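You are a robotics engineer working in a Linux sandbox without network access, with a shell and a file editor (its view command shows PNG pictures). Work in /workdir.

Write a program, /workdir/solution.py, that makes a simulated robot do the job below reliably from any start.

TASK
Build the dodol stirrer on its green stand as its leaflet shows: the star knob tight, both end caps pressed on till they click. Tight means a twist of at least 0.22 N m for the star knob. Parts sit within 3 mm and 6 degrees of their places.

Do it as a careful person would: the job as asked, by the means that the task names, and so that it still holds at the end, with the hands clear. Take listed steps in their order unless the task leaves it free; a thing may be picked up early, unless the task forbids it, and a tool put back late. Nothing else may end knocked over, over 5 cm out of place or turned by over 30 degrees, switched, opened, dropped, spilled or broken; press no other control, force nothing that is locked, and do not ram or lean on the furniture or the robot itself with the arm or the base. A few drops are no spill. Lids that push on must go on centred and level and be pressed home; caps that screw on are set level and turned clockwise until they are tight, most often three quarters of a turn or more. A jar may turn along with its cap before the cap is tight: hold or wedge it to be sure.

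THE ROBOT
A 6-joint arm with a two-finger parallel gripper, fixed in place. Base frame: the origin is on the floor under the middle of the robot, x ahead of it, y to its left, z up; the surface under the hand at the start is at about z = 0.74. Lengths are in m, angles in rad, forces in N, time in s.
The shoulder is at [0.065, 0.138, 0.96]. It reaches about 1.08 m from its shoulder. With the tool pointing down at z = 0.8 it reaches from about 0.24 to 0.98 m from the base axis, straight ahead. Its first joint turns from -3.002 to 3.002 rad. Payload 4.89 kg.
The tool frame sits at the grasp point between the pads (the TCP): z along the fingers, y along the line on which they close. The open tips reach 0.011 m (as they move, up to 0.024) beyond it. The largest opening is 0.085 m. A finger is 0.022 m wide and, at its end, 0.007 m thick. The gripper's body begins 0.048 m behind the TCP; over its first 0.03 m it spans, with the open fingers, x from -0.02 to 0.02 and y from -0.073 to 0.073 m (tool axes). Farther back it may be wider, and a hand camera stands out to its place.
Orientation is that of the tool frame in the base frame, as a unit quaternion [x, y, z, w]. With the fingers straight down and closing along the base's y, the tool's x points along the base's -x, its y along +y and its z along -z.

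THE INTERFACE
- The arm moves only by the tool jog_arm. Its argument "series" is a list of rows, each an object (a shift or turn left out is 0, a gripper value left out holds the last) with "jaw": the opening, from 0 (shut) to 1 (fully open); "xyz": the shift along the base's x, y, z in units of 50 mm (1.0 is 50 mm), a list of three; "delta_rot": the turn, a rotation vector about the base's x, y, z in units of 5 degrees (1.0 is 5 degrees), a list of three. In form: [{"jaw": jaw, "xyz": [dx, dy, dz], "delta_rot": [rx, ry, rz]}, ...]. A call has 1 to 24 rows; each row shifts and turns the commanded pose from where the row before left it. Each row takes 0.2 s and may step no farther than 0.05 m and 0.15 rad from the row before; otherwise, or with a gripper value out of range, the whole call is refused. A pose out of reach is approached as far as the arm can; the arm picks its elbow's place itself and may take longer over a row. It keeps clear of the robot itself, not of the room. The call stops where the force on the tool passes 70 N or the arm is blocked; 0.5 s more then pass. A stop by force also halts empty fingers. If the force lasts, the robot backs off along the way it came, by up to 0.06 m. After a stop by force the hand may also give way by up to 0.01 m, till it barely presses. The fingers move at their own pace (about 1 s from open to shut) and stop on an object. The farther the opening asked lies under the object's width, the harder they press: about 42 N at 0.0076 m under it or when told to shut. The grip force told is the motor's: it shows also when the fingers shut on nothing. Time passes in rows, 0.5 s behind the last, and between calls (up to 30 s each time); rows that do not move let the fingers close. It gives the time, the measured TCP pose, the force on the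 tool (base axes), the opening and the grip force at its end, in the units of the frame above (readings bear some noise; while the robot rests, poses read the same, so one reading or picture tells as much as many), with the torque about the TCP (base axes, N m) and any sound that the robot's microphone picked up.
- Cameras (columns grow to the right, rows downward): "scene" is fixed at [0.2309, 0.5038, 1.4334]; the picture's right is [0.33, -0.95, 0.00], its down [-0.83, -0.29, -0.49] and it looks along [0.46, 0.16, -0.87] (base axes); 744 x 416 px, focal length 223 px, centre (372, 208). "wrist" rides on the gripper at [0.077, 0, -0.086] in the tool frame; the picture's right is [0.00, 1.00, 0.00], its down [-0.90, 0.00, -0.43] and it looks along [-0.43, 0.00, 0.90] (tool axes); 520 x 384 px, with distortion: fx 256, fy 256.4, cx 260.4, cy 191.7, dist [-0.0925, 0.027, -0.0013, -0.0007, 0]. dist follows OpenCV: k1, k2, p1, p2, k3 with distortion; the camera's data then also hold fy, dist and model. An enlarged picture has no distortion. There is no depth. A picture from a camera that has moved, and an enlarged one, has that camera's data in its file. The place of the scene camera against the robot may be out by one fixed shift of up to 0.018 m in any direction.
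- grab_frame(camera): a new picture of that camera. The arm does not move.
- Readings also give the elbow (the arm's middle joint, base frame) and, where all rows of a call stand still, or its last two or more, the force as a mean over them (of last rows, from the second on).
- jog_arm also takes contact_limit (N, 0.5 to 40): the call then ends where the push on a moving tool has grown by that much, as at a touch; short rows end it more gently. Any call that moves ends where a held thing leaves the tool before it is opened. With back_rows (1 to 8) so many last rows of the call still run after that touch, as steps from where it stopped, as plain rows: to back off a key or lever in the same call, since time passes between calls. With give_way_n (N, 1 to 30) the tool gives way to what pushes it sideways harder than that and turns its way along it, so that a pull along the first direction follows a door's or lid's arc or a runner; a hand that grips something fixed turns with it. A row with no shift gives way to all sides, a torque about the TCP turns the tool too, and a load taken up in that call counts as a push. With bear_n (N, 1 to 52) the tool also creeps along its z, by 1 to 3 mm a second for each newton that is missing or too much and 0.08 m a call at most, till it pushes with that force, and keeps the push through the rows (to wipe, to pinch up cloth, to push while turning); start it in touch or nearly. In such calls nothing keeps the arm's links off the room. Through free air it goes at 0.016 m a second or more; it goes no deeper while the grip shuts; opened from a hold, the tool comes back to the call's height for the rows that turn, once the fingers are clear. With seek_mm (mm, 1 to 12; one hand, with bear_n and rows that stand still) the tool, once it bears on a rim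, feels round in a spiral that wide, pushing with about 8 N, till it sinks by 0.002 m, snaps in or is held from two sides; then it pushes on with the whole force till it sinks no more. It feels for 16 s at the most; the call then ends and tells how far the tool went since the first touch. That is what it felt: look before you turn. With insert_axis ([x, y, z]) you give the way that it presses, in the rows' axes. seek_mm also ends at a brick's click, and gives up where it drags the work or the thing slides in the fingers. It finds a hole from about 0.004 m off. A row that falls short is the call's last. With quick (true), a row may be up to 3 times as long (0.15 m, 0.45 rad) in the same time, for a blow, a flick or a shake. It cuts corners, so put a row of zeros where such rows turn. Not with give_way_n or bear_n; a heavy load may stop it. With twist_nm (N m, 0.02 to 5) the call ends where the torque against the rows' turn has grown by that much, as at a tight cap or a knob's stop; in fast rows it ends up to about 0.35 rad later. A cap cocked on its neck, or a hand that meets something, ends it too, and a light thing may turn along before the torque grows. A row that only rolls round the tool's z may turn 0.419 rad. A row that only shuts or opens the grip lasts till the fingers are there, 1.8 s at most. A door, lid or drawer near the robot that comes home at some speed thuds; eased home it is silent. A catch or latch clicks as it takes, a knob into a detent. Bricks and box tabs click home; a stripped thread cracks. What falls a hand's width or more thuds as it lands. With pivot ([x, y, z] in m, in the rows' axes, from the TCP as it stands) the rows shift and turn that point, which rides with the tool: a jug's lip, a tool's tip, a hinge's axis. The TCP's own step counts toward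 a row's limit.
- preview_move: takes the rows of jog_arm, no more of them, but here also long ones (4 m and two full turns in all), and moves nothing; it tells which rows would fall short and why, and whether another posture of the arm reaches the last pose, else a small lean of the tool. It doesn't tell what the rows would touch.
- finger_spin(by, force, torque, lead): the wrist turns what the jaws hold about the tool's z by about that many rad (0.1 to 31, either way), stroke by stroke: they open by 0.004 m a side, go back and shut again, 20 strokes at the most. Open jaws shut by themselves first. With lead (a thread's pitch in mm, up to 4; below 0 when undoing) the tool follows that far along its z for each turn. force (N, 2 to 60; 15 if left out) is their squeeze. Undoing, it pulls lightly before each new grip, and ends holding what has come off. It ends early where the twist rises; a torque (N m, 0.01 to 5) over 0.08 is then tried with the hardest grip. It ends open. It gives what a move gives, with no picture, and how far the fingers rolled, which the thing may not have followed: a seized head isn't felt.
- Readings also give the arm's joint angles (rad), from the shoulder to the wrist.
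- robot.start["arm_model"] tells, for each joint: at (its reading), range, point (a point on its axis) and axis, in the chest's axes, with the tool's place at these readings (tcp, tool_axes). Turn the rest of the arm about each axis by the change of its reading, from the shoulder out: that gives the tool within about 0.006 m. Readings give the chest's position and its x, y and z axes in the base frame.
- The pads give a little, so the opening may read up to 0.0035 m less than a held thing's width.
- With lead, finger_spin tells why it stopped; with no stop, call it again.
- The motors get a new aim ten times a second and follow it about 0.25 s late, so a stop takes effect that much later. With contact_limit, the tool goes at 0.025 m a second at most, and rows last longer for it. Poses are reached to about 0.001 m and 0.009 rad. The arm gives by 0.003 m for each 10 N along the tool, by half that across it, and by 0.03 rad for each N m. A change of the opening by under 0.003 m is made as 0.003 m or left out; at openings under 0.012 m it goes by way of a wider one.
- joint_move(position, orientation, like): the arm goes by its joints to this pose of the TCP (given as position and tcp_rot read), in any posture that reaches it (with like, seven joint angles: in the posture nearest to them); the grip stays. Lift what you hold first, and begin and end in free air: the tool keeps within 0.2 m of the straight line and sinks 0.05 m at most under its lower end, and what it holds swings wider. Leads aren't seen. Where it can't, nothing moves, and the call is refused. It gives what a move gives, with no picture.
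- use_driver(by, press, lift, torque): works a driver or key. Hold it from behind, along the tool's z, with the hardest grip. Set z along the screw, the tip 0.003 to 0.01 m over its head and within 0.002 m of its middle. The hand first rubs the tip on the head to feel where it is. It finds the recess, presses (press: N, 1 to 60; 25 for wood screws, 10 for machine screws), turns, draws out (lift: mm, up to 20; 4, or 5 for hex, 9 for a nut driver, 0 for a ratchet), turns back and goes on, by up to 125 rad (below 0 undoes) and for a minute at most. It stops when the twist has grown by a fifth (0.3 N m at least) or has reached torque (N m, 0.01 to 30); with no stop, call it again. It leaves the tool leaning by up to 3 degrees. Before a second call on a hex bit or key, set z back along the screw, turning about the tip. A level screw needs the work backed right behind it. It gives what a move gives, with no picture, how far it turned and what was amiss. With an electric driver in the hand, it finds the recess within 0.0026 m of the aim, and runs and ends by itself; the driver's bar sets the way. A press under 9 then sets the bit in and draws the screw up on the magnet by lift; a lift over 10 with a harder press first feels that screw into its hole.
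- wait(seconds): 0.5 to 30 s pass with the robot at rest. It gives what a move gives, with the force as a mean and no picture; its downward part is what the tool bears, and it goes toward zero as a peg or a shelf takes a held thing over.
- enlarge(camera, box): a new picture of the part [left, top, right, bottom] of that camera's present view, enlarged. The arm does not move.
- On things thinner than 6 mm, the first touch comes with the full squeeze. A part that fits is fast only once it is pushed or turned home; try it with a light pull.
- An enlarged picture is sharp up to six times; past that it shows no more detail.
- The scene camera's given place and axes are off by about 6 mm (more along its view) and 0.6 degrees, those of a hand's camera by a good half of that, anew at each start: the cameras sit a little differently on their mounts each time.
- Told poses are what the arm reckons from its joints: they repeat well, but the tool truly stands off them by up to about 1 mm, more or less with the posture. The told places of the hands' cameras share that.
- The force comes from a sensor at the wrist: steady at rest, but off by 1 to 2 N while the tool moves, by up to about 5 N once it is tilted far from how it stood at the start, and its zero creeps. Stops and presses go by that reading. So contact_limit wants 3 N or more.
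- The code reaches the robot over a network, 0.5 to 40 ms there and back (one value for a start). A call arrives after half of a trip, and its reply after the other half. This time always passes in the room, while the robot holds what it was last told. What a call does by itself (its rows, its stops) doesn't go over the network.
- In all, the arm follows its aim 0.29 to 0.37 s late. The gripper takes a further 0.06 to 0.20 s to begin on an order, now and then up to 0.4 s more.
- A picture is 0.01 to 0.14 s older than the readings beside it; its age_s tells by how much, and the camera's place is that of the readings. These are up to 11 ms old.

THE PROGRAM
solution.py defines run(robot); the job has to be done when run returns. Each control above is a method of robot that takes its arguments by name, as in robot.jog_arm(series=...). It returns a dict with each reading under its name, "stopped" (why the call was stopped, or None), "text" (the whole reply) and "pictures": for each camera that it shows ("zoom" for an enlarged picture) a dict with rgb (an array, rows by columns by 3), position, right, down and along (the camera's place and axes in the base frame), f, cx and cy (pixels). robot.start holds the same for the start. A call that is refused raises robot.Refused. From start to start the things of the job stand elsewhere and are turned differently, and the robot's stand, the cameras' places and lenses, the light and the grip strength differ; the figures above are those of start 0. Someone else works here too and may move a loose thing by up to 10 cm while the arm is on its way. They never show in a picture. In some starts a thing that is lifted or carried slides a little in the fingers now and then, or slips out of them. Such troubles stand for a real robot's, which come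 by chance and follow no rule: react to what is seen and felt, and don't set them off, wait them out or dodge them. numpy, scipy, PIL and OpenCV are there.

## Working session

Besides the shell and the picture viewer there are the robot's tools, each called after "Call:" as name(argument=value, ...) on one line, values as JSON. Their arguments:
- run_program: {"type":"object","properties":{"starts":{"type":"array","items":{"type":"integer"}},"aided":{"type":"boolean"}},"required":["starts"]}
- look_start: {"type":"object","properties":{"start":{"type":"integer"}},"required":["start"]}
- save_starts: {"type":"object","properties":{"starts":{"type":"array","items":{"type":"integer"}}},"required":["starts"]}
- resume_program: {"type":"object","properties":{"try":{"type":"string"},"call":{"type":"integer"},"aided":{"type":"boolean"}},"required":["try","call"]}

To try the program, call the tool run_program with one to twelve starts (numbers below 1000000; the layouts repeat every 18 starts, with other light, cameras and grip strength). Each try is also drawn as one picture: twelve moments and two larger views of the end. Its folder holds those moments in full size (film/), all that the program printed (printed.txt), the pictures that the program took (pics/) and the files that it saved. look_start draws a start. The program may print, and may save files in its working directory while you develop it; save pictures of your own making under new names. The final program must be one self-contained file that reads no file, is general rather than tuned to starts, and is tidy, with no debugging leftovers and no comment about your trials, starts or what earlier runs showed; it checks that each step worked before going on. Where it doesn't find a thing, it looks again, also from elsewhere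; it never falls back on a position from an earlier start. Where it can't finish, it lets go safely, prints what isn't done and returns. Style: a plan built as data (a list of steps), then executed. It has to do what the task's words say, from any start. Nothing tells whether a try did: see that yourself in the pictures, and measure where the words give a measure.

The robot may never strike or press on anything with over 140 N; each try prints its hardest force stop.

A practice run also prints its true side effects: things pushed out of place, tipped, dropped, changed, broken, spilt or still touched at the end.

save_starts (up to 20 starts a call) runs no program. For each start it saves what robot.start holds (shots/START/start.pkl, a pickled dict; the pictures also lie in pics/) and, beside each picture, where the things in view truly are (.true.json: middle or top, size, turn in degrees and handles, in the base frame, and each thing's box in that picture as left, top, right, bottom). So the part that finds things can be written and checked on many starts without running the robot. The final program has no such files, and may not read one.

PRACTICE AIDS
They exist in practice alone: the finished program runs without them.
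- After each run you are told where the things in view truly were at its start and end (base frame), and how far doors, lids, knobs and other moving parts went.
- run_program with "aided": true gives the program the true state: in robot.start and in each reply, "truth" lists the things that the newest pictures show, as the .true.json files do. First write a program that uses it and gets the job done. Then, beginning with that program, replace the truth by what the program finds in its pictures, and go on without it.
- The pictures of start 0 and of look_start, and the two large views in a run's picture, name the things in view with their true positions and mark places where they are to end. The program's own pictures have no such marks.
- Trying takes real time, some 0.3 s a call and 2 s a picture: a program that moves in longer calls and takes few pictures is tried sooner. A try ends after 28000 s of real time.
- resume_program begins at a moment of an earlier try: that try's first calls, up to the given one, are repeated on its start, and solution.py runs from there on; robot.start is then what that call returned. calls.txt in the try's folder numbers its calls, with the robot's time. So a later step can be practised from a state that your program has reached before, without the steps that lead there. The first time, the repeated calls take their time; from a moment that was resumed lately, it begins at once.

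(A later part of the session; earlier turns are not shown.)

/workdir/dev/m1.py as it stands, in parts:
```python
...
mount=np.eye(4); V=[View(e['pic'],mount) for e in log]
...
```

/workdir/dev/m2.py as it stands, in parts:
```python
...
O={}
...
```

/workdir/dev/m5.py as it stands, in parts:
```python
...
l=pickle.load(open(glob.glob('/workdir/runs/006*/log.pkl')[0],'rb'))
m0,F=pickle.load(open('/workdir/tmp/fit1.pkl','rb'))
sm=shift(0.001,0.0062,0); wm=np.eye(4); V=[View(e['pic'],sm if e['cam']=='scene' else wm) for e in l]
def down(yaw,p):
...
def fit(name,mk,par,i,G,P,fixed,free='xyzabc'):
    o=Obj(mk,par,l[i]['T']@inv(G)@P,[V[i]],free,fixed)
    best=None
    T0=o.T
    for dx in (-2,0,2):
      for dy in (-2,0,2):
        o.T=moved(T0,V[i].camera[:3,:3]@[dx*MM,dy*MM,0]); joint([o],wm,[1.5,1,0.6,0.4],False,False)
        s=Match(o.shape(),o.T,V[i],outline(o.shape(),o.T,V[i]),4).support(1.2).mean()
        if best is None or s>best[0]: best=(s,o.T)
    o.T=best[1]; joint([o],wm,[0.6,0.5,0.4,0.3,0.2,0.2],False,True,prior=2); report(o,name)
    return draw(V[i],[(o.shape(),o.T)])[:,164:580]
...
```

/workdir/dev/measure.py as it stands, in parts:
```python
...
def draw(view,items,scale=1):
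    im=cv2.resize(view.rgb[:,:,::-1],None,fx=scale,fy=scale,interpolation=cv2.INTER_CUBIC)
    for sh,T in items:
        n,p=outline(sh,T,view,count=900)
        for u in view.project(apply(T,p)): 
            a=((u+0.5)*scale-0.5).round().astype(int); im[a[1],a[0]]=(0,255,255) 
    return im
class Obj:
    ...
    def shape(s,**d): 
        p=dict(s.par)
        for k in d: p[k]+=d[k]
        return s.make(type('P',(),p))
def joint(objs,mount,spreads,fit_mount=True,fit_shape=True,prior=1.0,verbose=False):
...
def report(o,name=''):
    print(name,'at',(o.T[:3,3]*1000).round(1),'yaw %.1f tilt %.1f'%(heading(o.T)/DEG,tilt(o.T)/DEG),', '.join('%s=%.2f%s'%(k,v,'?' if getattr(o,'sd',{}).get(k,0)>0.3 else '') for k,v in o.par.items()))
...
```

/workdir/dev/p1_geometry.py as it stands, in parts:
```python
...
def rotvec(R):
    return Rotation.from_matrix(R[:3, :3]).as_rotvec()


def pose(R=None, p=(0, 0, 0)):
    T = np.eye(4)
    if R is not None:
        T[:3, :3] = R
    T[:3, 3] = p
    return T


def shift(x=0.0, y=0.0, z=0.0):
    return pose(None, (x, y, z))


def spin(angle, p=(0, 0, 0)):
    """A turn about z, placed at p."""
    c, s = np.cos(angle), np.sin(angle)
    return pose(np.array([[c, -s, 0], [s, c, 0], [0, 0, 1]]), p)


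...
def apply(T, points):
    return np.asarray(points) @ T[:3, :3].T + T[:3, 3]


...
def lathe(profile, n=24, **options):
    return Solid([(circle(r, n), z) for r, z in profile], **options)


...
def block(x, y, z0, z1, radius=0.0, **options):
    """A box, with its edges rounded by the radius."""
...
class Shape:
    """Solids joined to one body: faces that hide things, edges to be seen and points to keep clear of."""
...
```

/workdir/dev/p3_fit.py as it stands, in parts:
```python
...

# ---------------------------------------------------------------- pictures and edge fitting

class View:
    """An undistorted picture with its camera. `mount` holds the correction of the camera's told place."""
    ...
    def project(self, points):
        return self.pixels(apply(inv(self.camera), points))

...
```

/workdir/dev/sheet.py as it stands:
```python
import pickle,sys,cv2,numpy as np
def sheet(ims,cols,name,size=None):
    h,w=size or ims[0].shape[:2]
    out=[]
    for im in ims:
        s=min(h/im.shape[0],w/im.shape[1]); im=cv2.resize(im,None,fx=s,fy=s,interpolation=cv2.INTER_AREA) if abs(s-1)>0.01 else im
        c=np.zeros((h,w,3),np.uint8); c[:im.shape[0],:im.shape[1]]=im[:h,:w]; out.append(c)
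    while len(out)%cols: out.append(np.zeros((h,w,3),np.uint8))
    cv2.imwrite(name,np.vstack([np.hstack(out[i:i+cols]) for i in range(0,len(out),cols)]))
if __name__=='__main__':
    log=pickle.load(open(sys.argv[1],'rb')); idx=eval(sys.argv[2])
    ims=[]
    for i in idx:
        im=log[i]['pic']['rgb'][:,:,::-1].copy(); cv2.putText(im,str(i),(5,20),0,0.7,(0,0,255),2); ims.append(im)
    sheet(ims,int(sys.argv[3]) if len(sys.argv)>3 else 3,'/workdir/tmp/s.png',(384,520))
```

View /workdir/tmp/s.png

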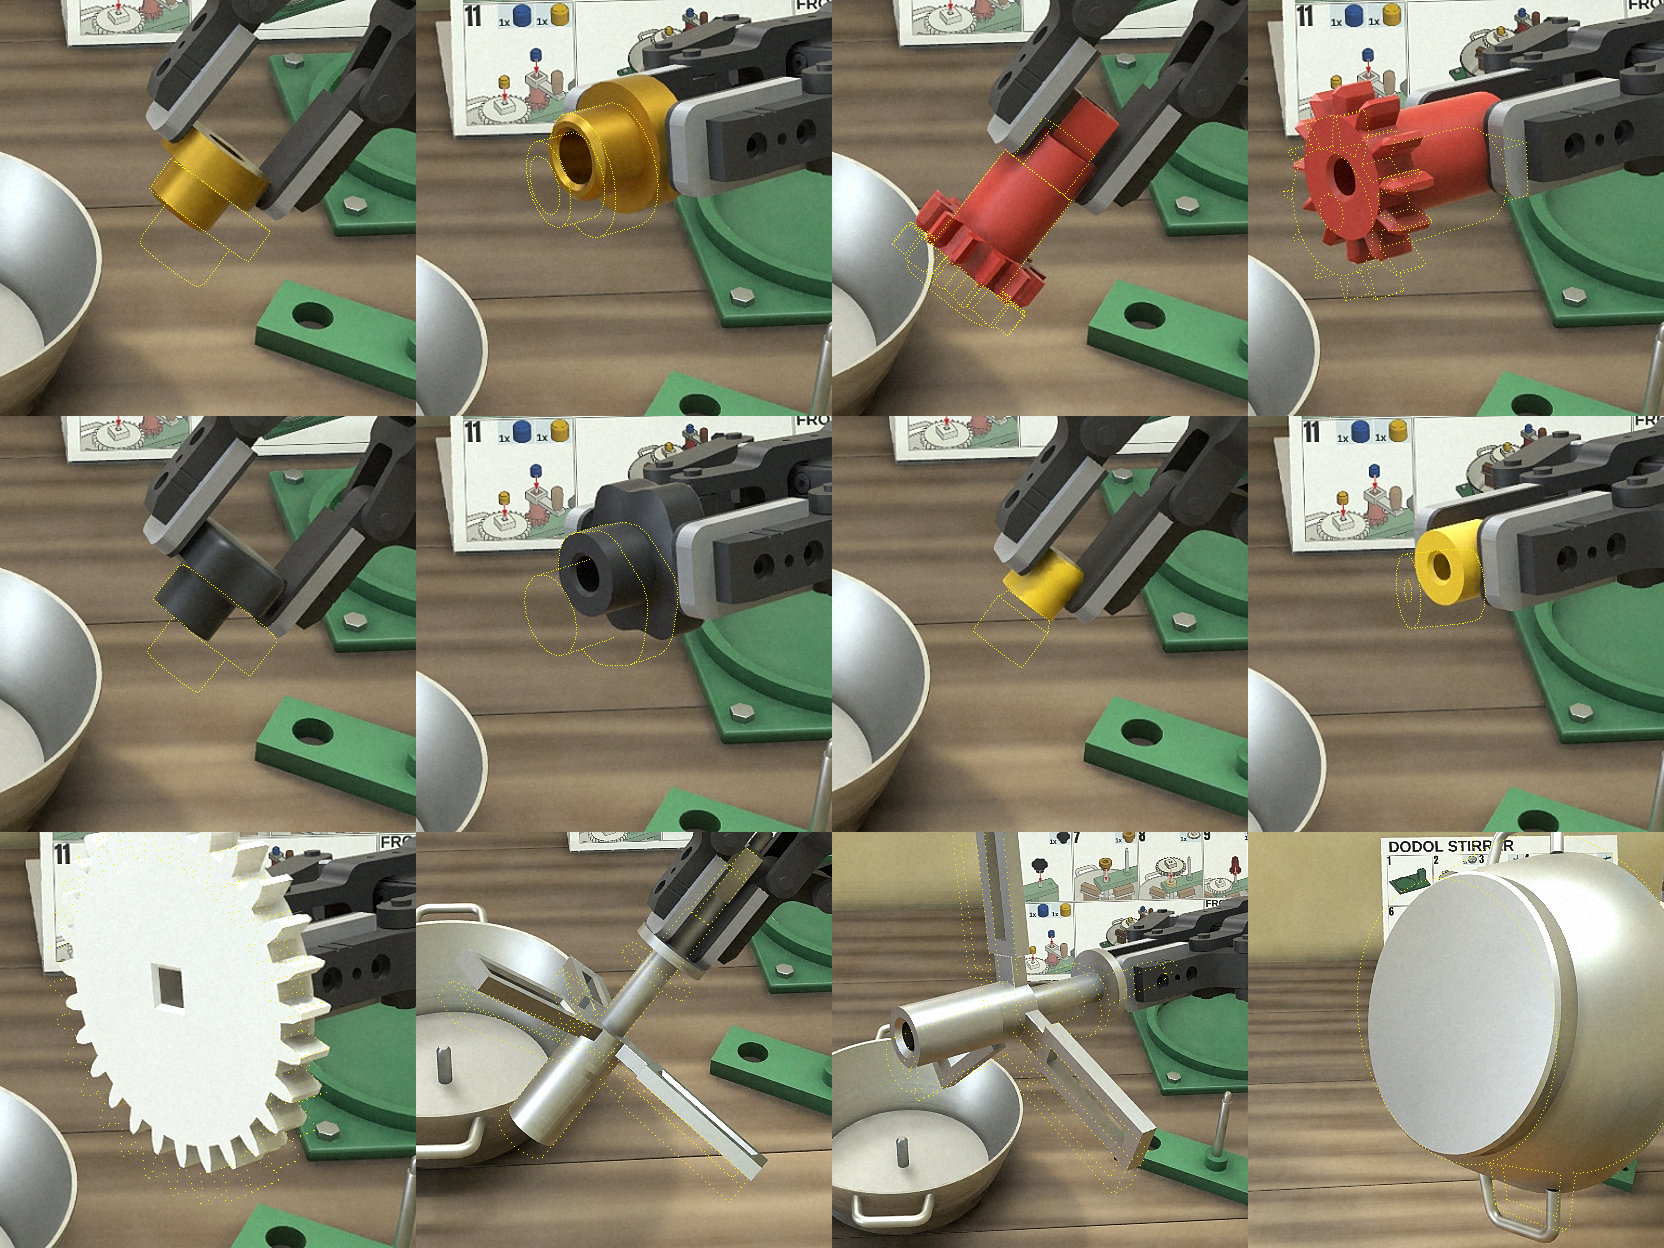

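```bash
cd /workdir/dev; sed -i 's/sm=shift(0.001,0.0062,0)/sm=shift(-0.004,0.019,0)/; s/for dx in (-2,0,2)/for dx in (-6,-4,-2,0,2,4,6)/; s/for dy in (-2,0,2)/for dy in (-6,-4,-2,0,2,4,6)/' m5.py; python3 m5.py | grep -v topology | cut -d' ' -f1,8-
```

```text
bush yaw 76.1 tilt 42.7 ri=6.21?, r0=8.86?, r1=10.46, c=1.36, z=13.06, r2=16.00, H=23.18, rb=7.30?, ci=1.00?
bush yaw -168.2 tilt 95.2 ri=6.35, r0=8.94, r1=10.47, c=1.64, z=12.95, r2=16.00, H=23.06, rb=7.54, ci=1.26
small yaw 174.9 tilt 43.2 root=14.28, tip=20.79, w0=3.66?, w1=1.45, wm=3.72?, rm=17.96?, tz=10.05, r=12.00, z=44.48?, sq=14.13, H=58.33?, bore=4.81?, t0=0.32
small yaw -79.0 tilt 95.9 root=14.36, tip=20.73, w0=3.91, w1=1.45, wm=3.92?, rm=17.93?, tz=10.05, r=12.00, z=45.75?, sq=14.45?, H=58.40?, bore=5.50, t0=1.87
knob yaw 171.4 tilt 44.8 bore=4.00?, r0=9.98, z0=14.75, r=18.20, a=1.67?, H=27.16?, c=2.42?
knob yaw -94.5 tilt 95.6 bore=4.00?, r0=10.05, z0=12.40, r=18.20, a=1.15, H=26.54?, c=3.49?
cap yaw -7.9 tilt 42.6 bore=3.00?, d=10.00?, r0=8.90?, r=9.00, z=8.00?, c=2.36?, rt=7.30?, H=16.05
cap yaw 107.2 tilt 95.2 bore=4.16, d=10.00?, r0=8.90?, r=9.00, z=8.07?, c=3.15?, rt=8.86?, H=17.10?
large yaw -168.6 tilt 95.2 root=38.24?, tip=44.59?, w0=4.67, w1=1.54, wm=3.72?, rm=41.94?, tz=8.42, r=38.41, z=10.01?, sq=8.69?, hub=26.86?, H=22.00?
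shaft tilt 43.1 bore=6.50?, r0=11.07, z0=48.16?, r1=5.90, z1=84.08?, r2=15.05?, z2=88.26?, r3=6.38, z3=113.57?, sq=8.17?, z4=136.09?, qc=1.76?, qt=6.60?, r5=2.97?, H=146.00, c5=1.58?, t5=1.93?, sl=46.37?, sw=9.79?, al=54.58?, aw=18.12?, az0=42.23?, az1=48.37, ax=48.23, bw=12.01?, bz0=42.55?, bz1=48.26?
shaft yaw 100.8 tilt 95.1 bore=6.50?, r0=11.02, z0=48.36?, r1=6.06, z1=84.08?, r2=15.05, z2=88.21?, r3=5.56?, z3=114.01?, sq=9.48?, z4=136.48?, qc=1.64?, qt=6.54?, r5=1.76?, H=146.00, c5=1.60?, t5=1.84?, sl=44.11?, sw=7.00?, al=54.41?, aw=18.30, az0=42.26, az1=48.33, ax=48.23, bw=11.71?, bz0=42.34?, bz1=48.18?
pan 1088.6] yaw 1.8 tilt 96.7 r0=78.55?, z2=7.05?, r1=104.04, H=72.00, r2=101.02?, r3=76.08?, zf=4.65?, pr=4.98?, pz=33.44?, pc=2.06?, pt=2.73?, h0=28.48?, y0=97.33?, z0=65.05?, h1=23.32?, y1=130.60?, z1=60.57?, hr=3.44?
```

View /workdir/tmp/s.png

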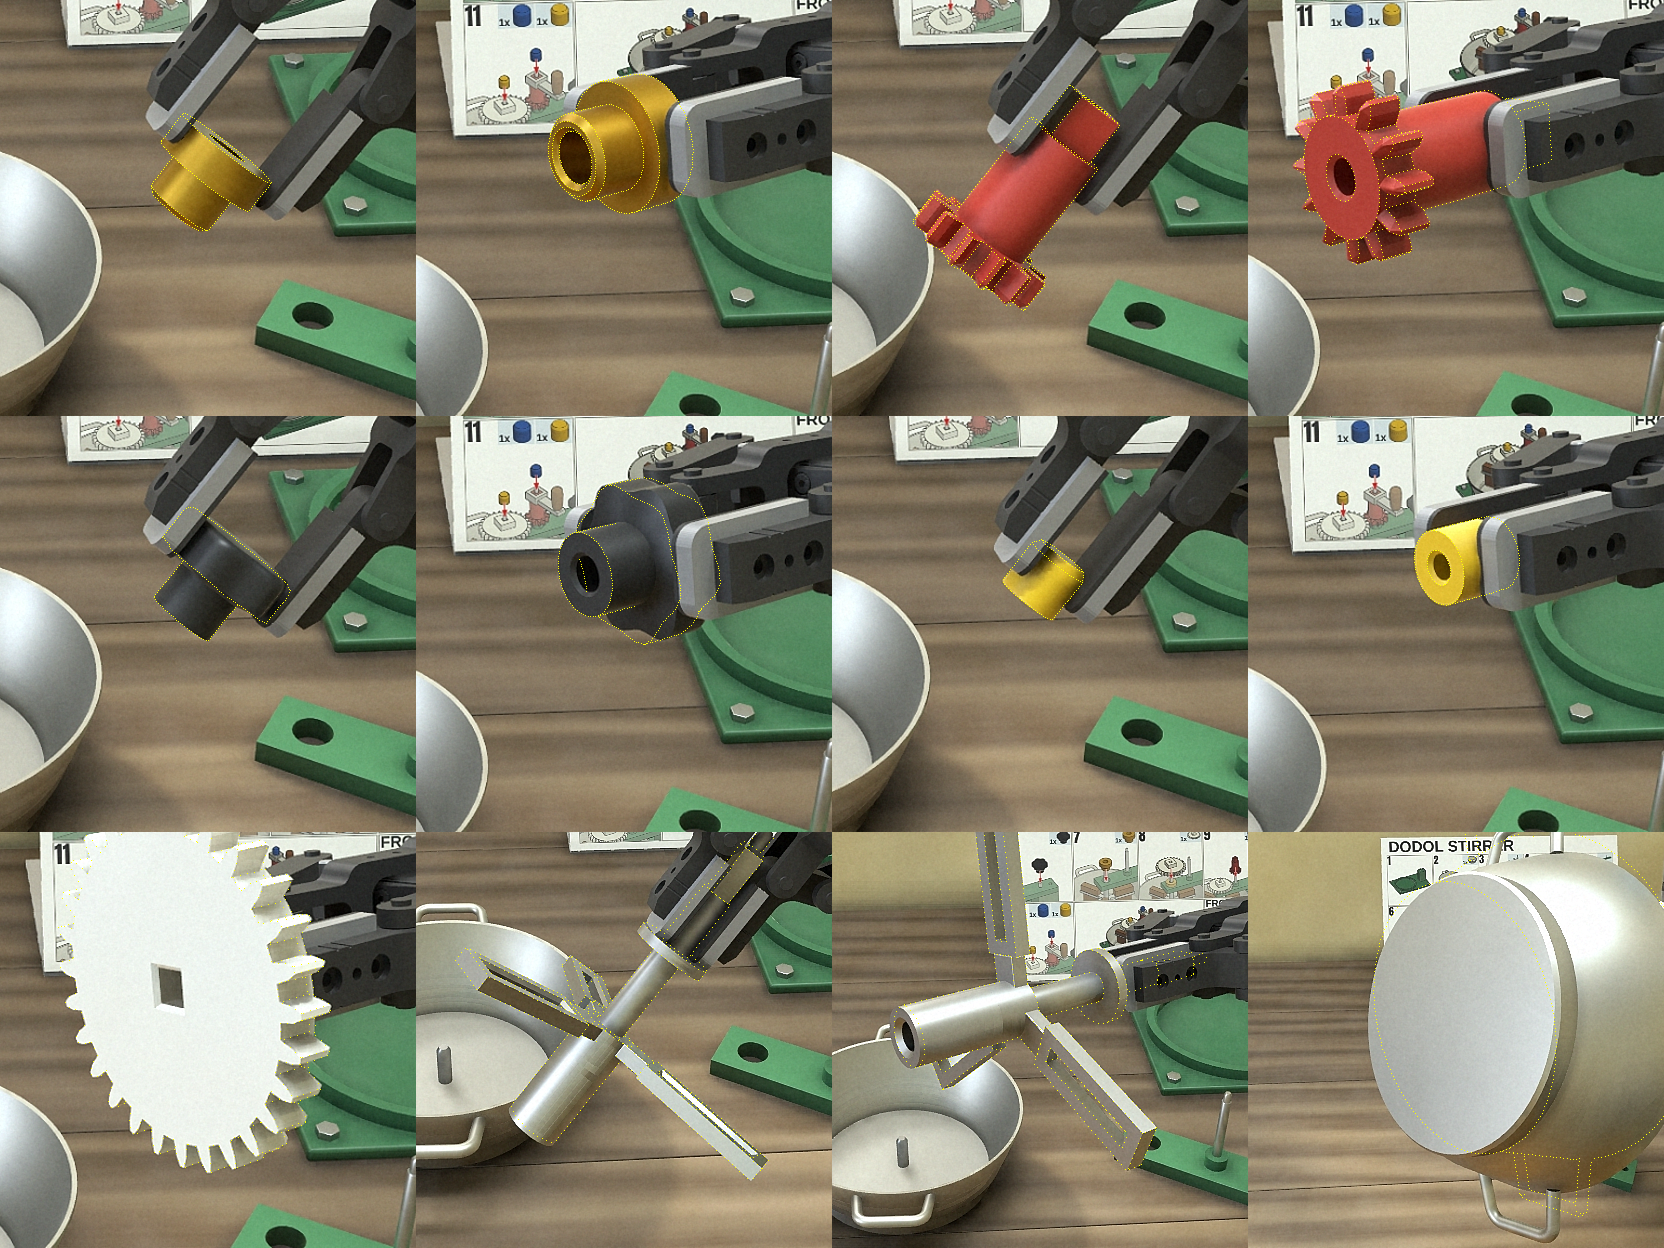

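```bash
cd /workdir/dev; cat > m6.py <<'E'
from m2 import *
m0,F=pickle.load(open('/workdir/tmp/fit1.pkl','rb')); mount[:]=m0
def stand2(p):
    return Shape(block(p.L,p.W,0,10,p.rr,at=shift(p.cx)),
      lathe([(p.ro,10),(p.ro,p.rz),(p.rt,p.rz),(p.ri,p.rz-p.rc),(p.ri,10)],48),
      block(p.pl,p.pw,8,p.pz,p.pr,at=shift(p.px)),
      lathe([(p.sr,p.pz),(p.sr,p.sz-p.sc),(p.st,p.sz),(0,p.sz)],at=shift(p.sx)),
      lathe([(p.dr,p.pz),(p.dr,p.dz-p.dc),(p.dt,p.dz),(0,p.dz)],at=shift(p.dx)))
for k in O: O[k].par,O[k].T=F[k]
s=O['stand']; s.make=stand2; s.par.update(L=290,W=200,cx=45,rt=83.5,rc=3,ri=80.5,rz=20,px=154,pl=56,pw=44,pz=104,sx=142,dx=170,rr=2,pr=2); s.fixed=['L','W','cx','sx','dx','pz','px','pl','pw']
O['arm'].par.update(t=12,L=206,W=44,cx=79,x1=142,x2=170,bz=24,az=82,tr=3,at=3.2,ac=1); O['arm'].fixed=['H','L','W','cx','x1','x2']
O['paddle'].par.update(ht=16,t=6,rr=1.5,t0=2,hw=50); O['paddle'].fixed=['H','ht','hw','rr']
O['crank'].par.update(z0=0,z1=6,hz=12.5); O['crank'].fixed=['H','z0']
O['paddle'].T=spin(96*DEG,[0.438,0.537,0.756])@pose(rot([83*DEG,0,0]))@shift(0,0,-0.032)
use=[O[k] for k in ('stand','arm','pan','paddle','crank','cap')]
joint(use,mount,[1,0.7,0.5],fit_shape=False)
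joint(use,mount,[0.7,0.5,0.5,0.3,0.3,0.2,0.2],prior=3)
np.set_printoptions(precision=3); print(rotvec(mount)/DEG,mount[:3,3]*1000)
for k in ('stand','arm','pan','paddle','crank'): report(O[k],k)
sheet([draw(O[k].views[i],[(O[k].shape(),O[k].T)],2)[a:a+500,b:b+700] for k,i,a,b in [('stand',0,100,340),('stand',11,100,340),('paddle',4,50,100),('arm',4,50,150)]],2,'/workdir/tmp/s.png')
E
python3 m6.py | grep -v topo
cat > m7.py <<'E'
from measure import *
ims=[]
for i in range(18):
    s=pickle.load(open(f'/workdir/shots/{i}/start.pkl','rb')); v=View(s['pictures']['scene'],np.eye(4))
    yaw=-90*DEG if i in (5,6,8) else -45*DEG
    x,y=np.meshgrid(np.arange(-0.55,0.6,0.0035),np.arange(1.25,0.2,-0.0035))
    u=v.project(apply(spin(yaw),np.dstack([x,y,0*x+0.745]))).astype(np.float32)
    im=cv2.remap(v.rgb[:,:,::-1],u[...,0],u[...,1],1); cv2.putText(im,str(i),(5,20),0,0.7,(0,0,255),2); ims.append(im)
sheet(ims,5,'/workdir/tmp/s1.png')
E
python3 m7.py
```

```text
[-0.345 -0.101 -0.265] [-0.087 -1.025  2.387]
stand at [455.7 576.1 740. ] yaw -45.0 tilt 0.0 L=290.00, W=200.00, cx=45.00, rr=3.24, ri=80.77, ro=92.14, rz=21.68, pl=56.00, pw=44.00, px=154.00, pz=104.00, pr=2.26, sr=3.95, sz=130.58, sc=1.38?, st=3.05, sx=142.00, dr=3.80, dz=117.32?, dc=2.16?, dt=2.44, dx=170.00, rt=83.74, rc=3.16
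arm at [374.6 370.4 740. ] yaw 130.7 tilt 0.0 L=206.00, W=44.00, t=13.00, cx=79.00, r0=10.99, r1=4.17, x1=142.00, r2=4.12, x2=170.00, br=9.78, bz=24.31?, ar=4.03, az=83.26?, ac=0.56?, at=2.62?, tr=2.84, H=92.00, tc=0.82?, tt=1.79, ax=60.79
pan at [195.  808.2 740. ] yaw 139.8 tilt 0.0 r0=79.32, z2=6.76?, r1=104.14, H=72.00, r2=101.13, r3=76.13, zf=4.69?, pr=4.91, pz=33.61?, pc=2.30?, pt=2.75?, h0=28.12?, y0=97.43?, z0=65.69?, h1=23.48, y1=130.85, z1=60.52?, hr=1.78
paddle at [406.5 533.8 752.4] yaw 95.7 tilt 83.9 w0=38.10, t0=1.73?, w=42.13, t=6.01, c=4.96, z=47.83, hw=50.00, ht=16.00, H=64.00, rr=1.50
crank at [773.8 262.2 748. ] yaw -164.4 tilt 0.0 sq=14.52, hub=26.92, hz=13.64, x1=64.08, w=17.62, z0=0.00, z1=7.53, rr=1.60, r0=7.41, r1=9.17, za=18.27?, r2=10.41, zb=35.62?, r3=9.05, c=1.57, r4=6.86, H=48.00, hx=54.29
```

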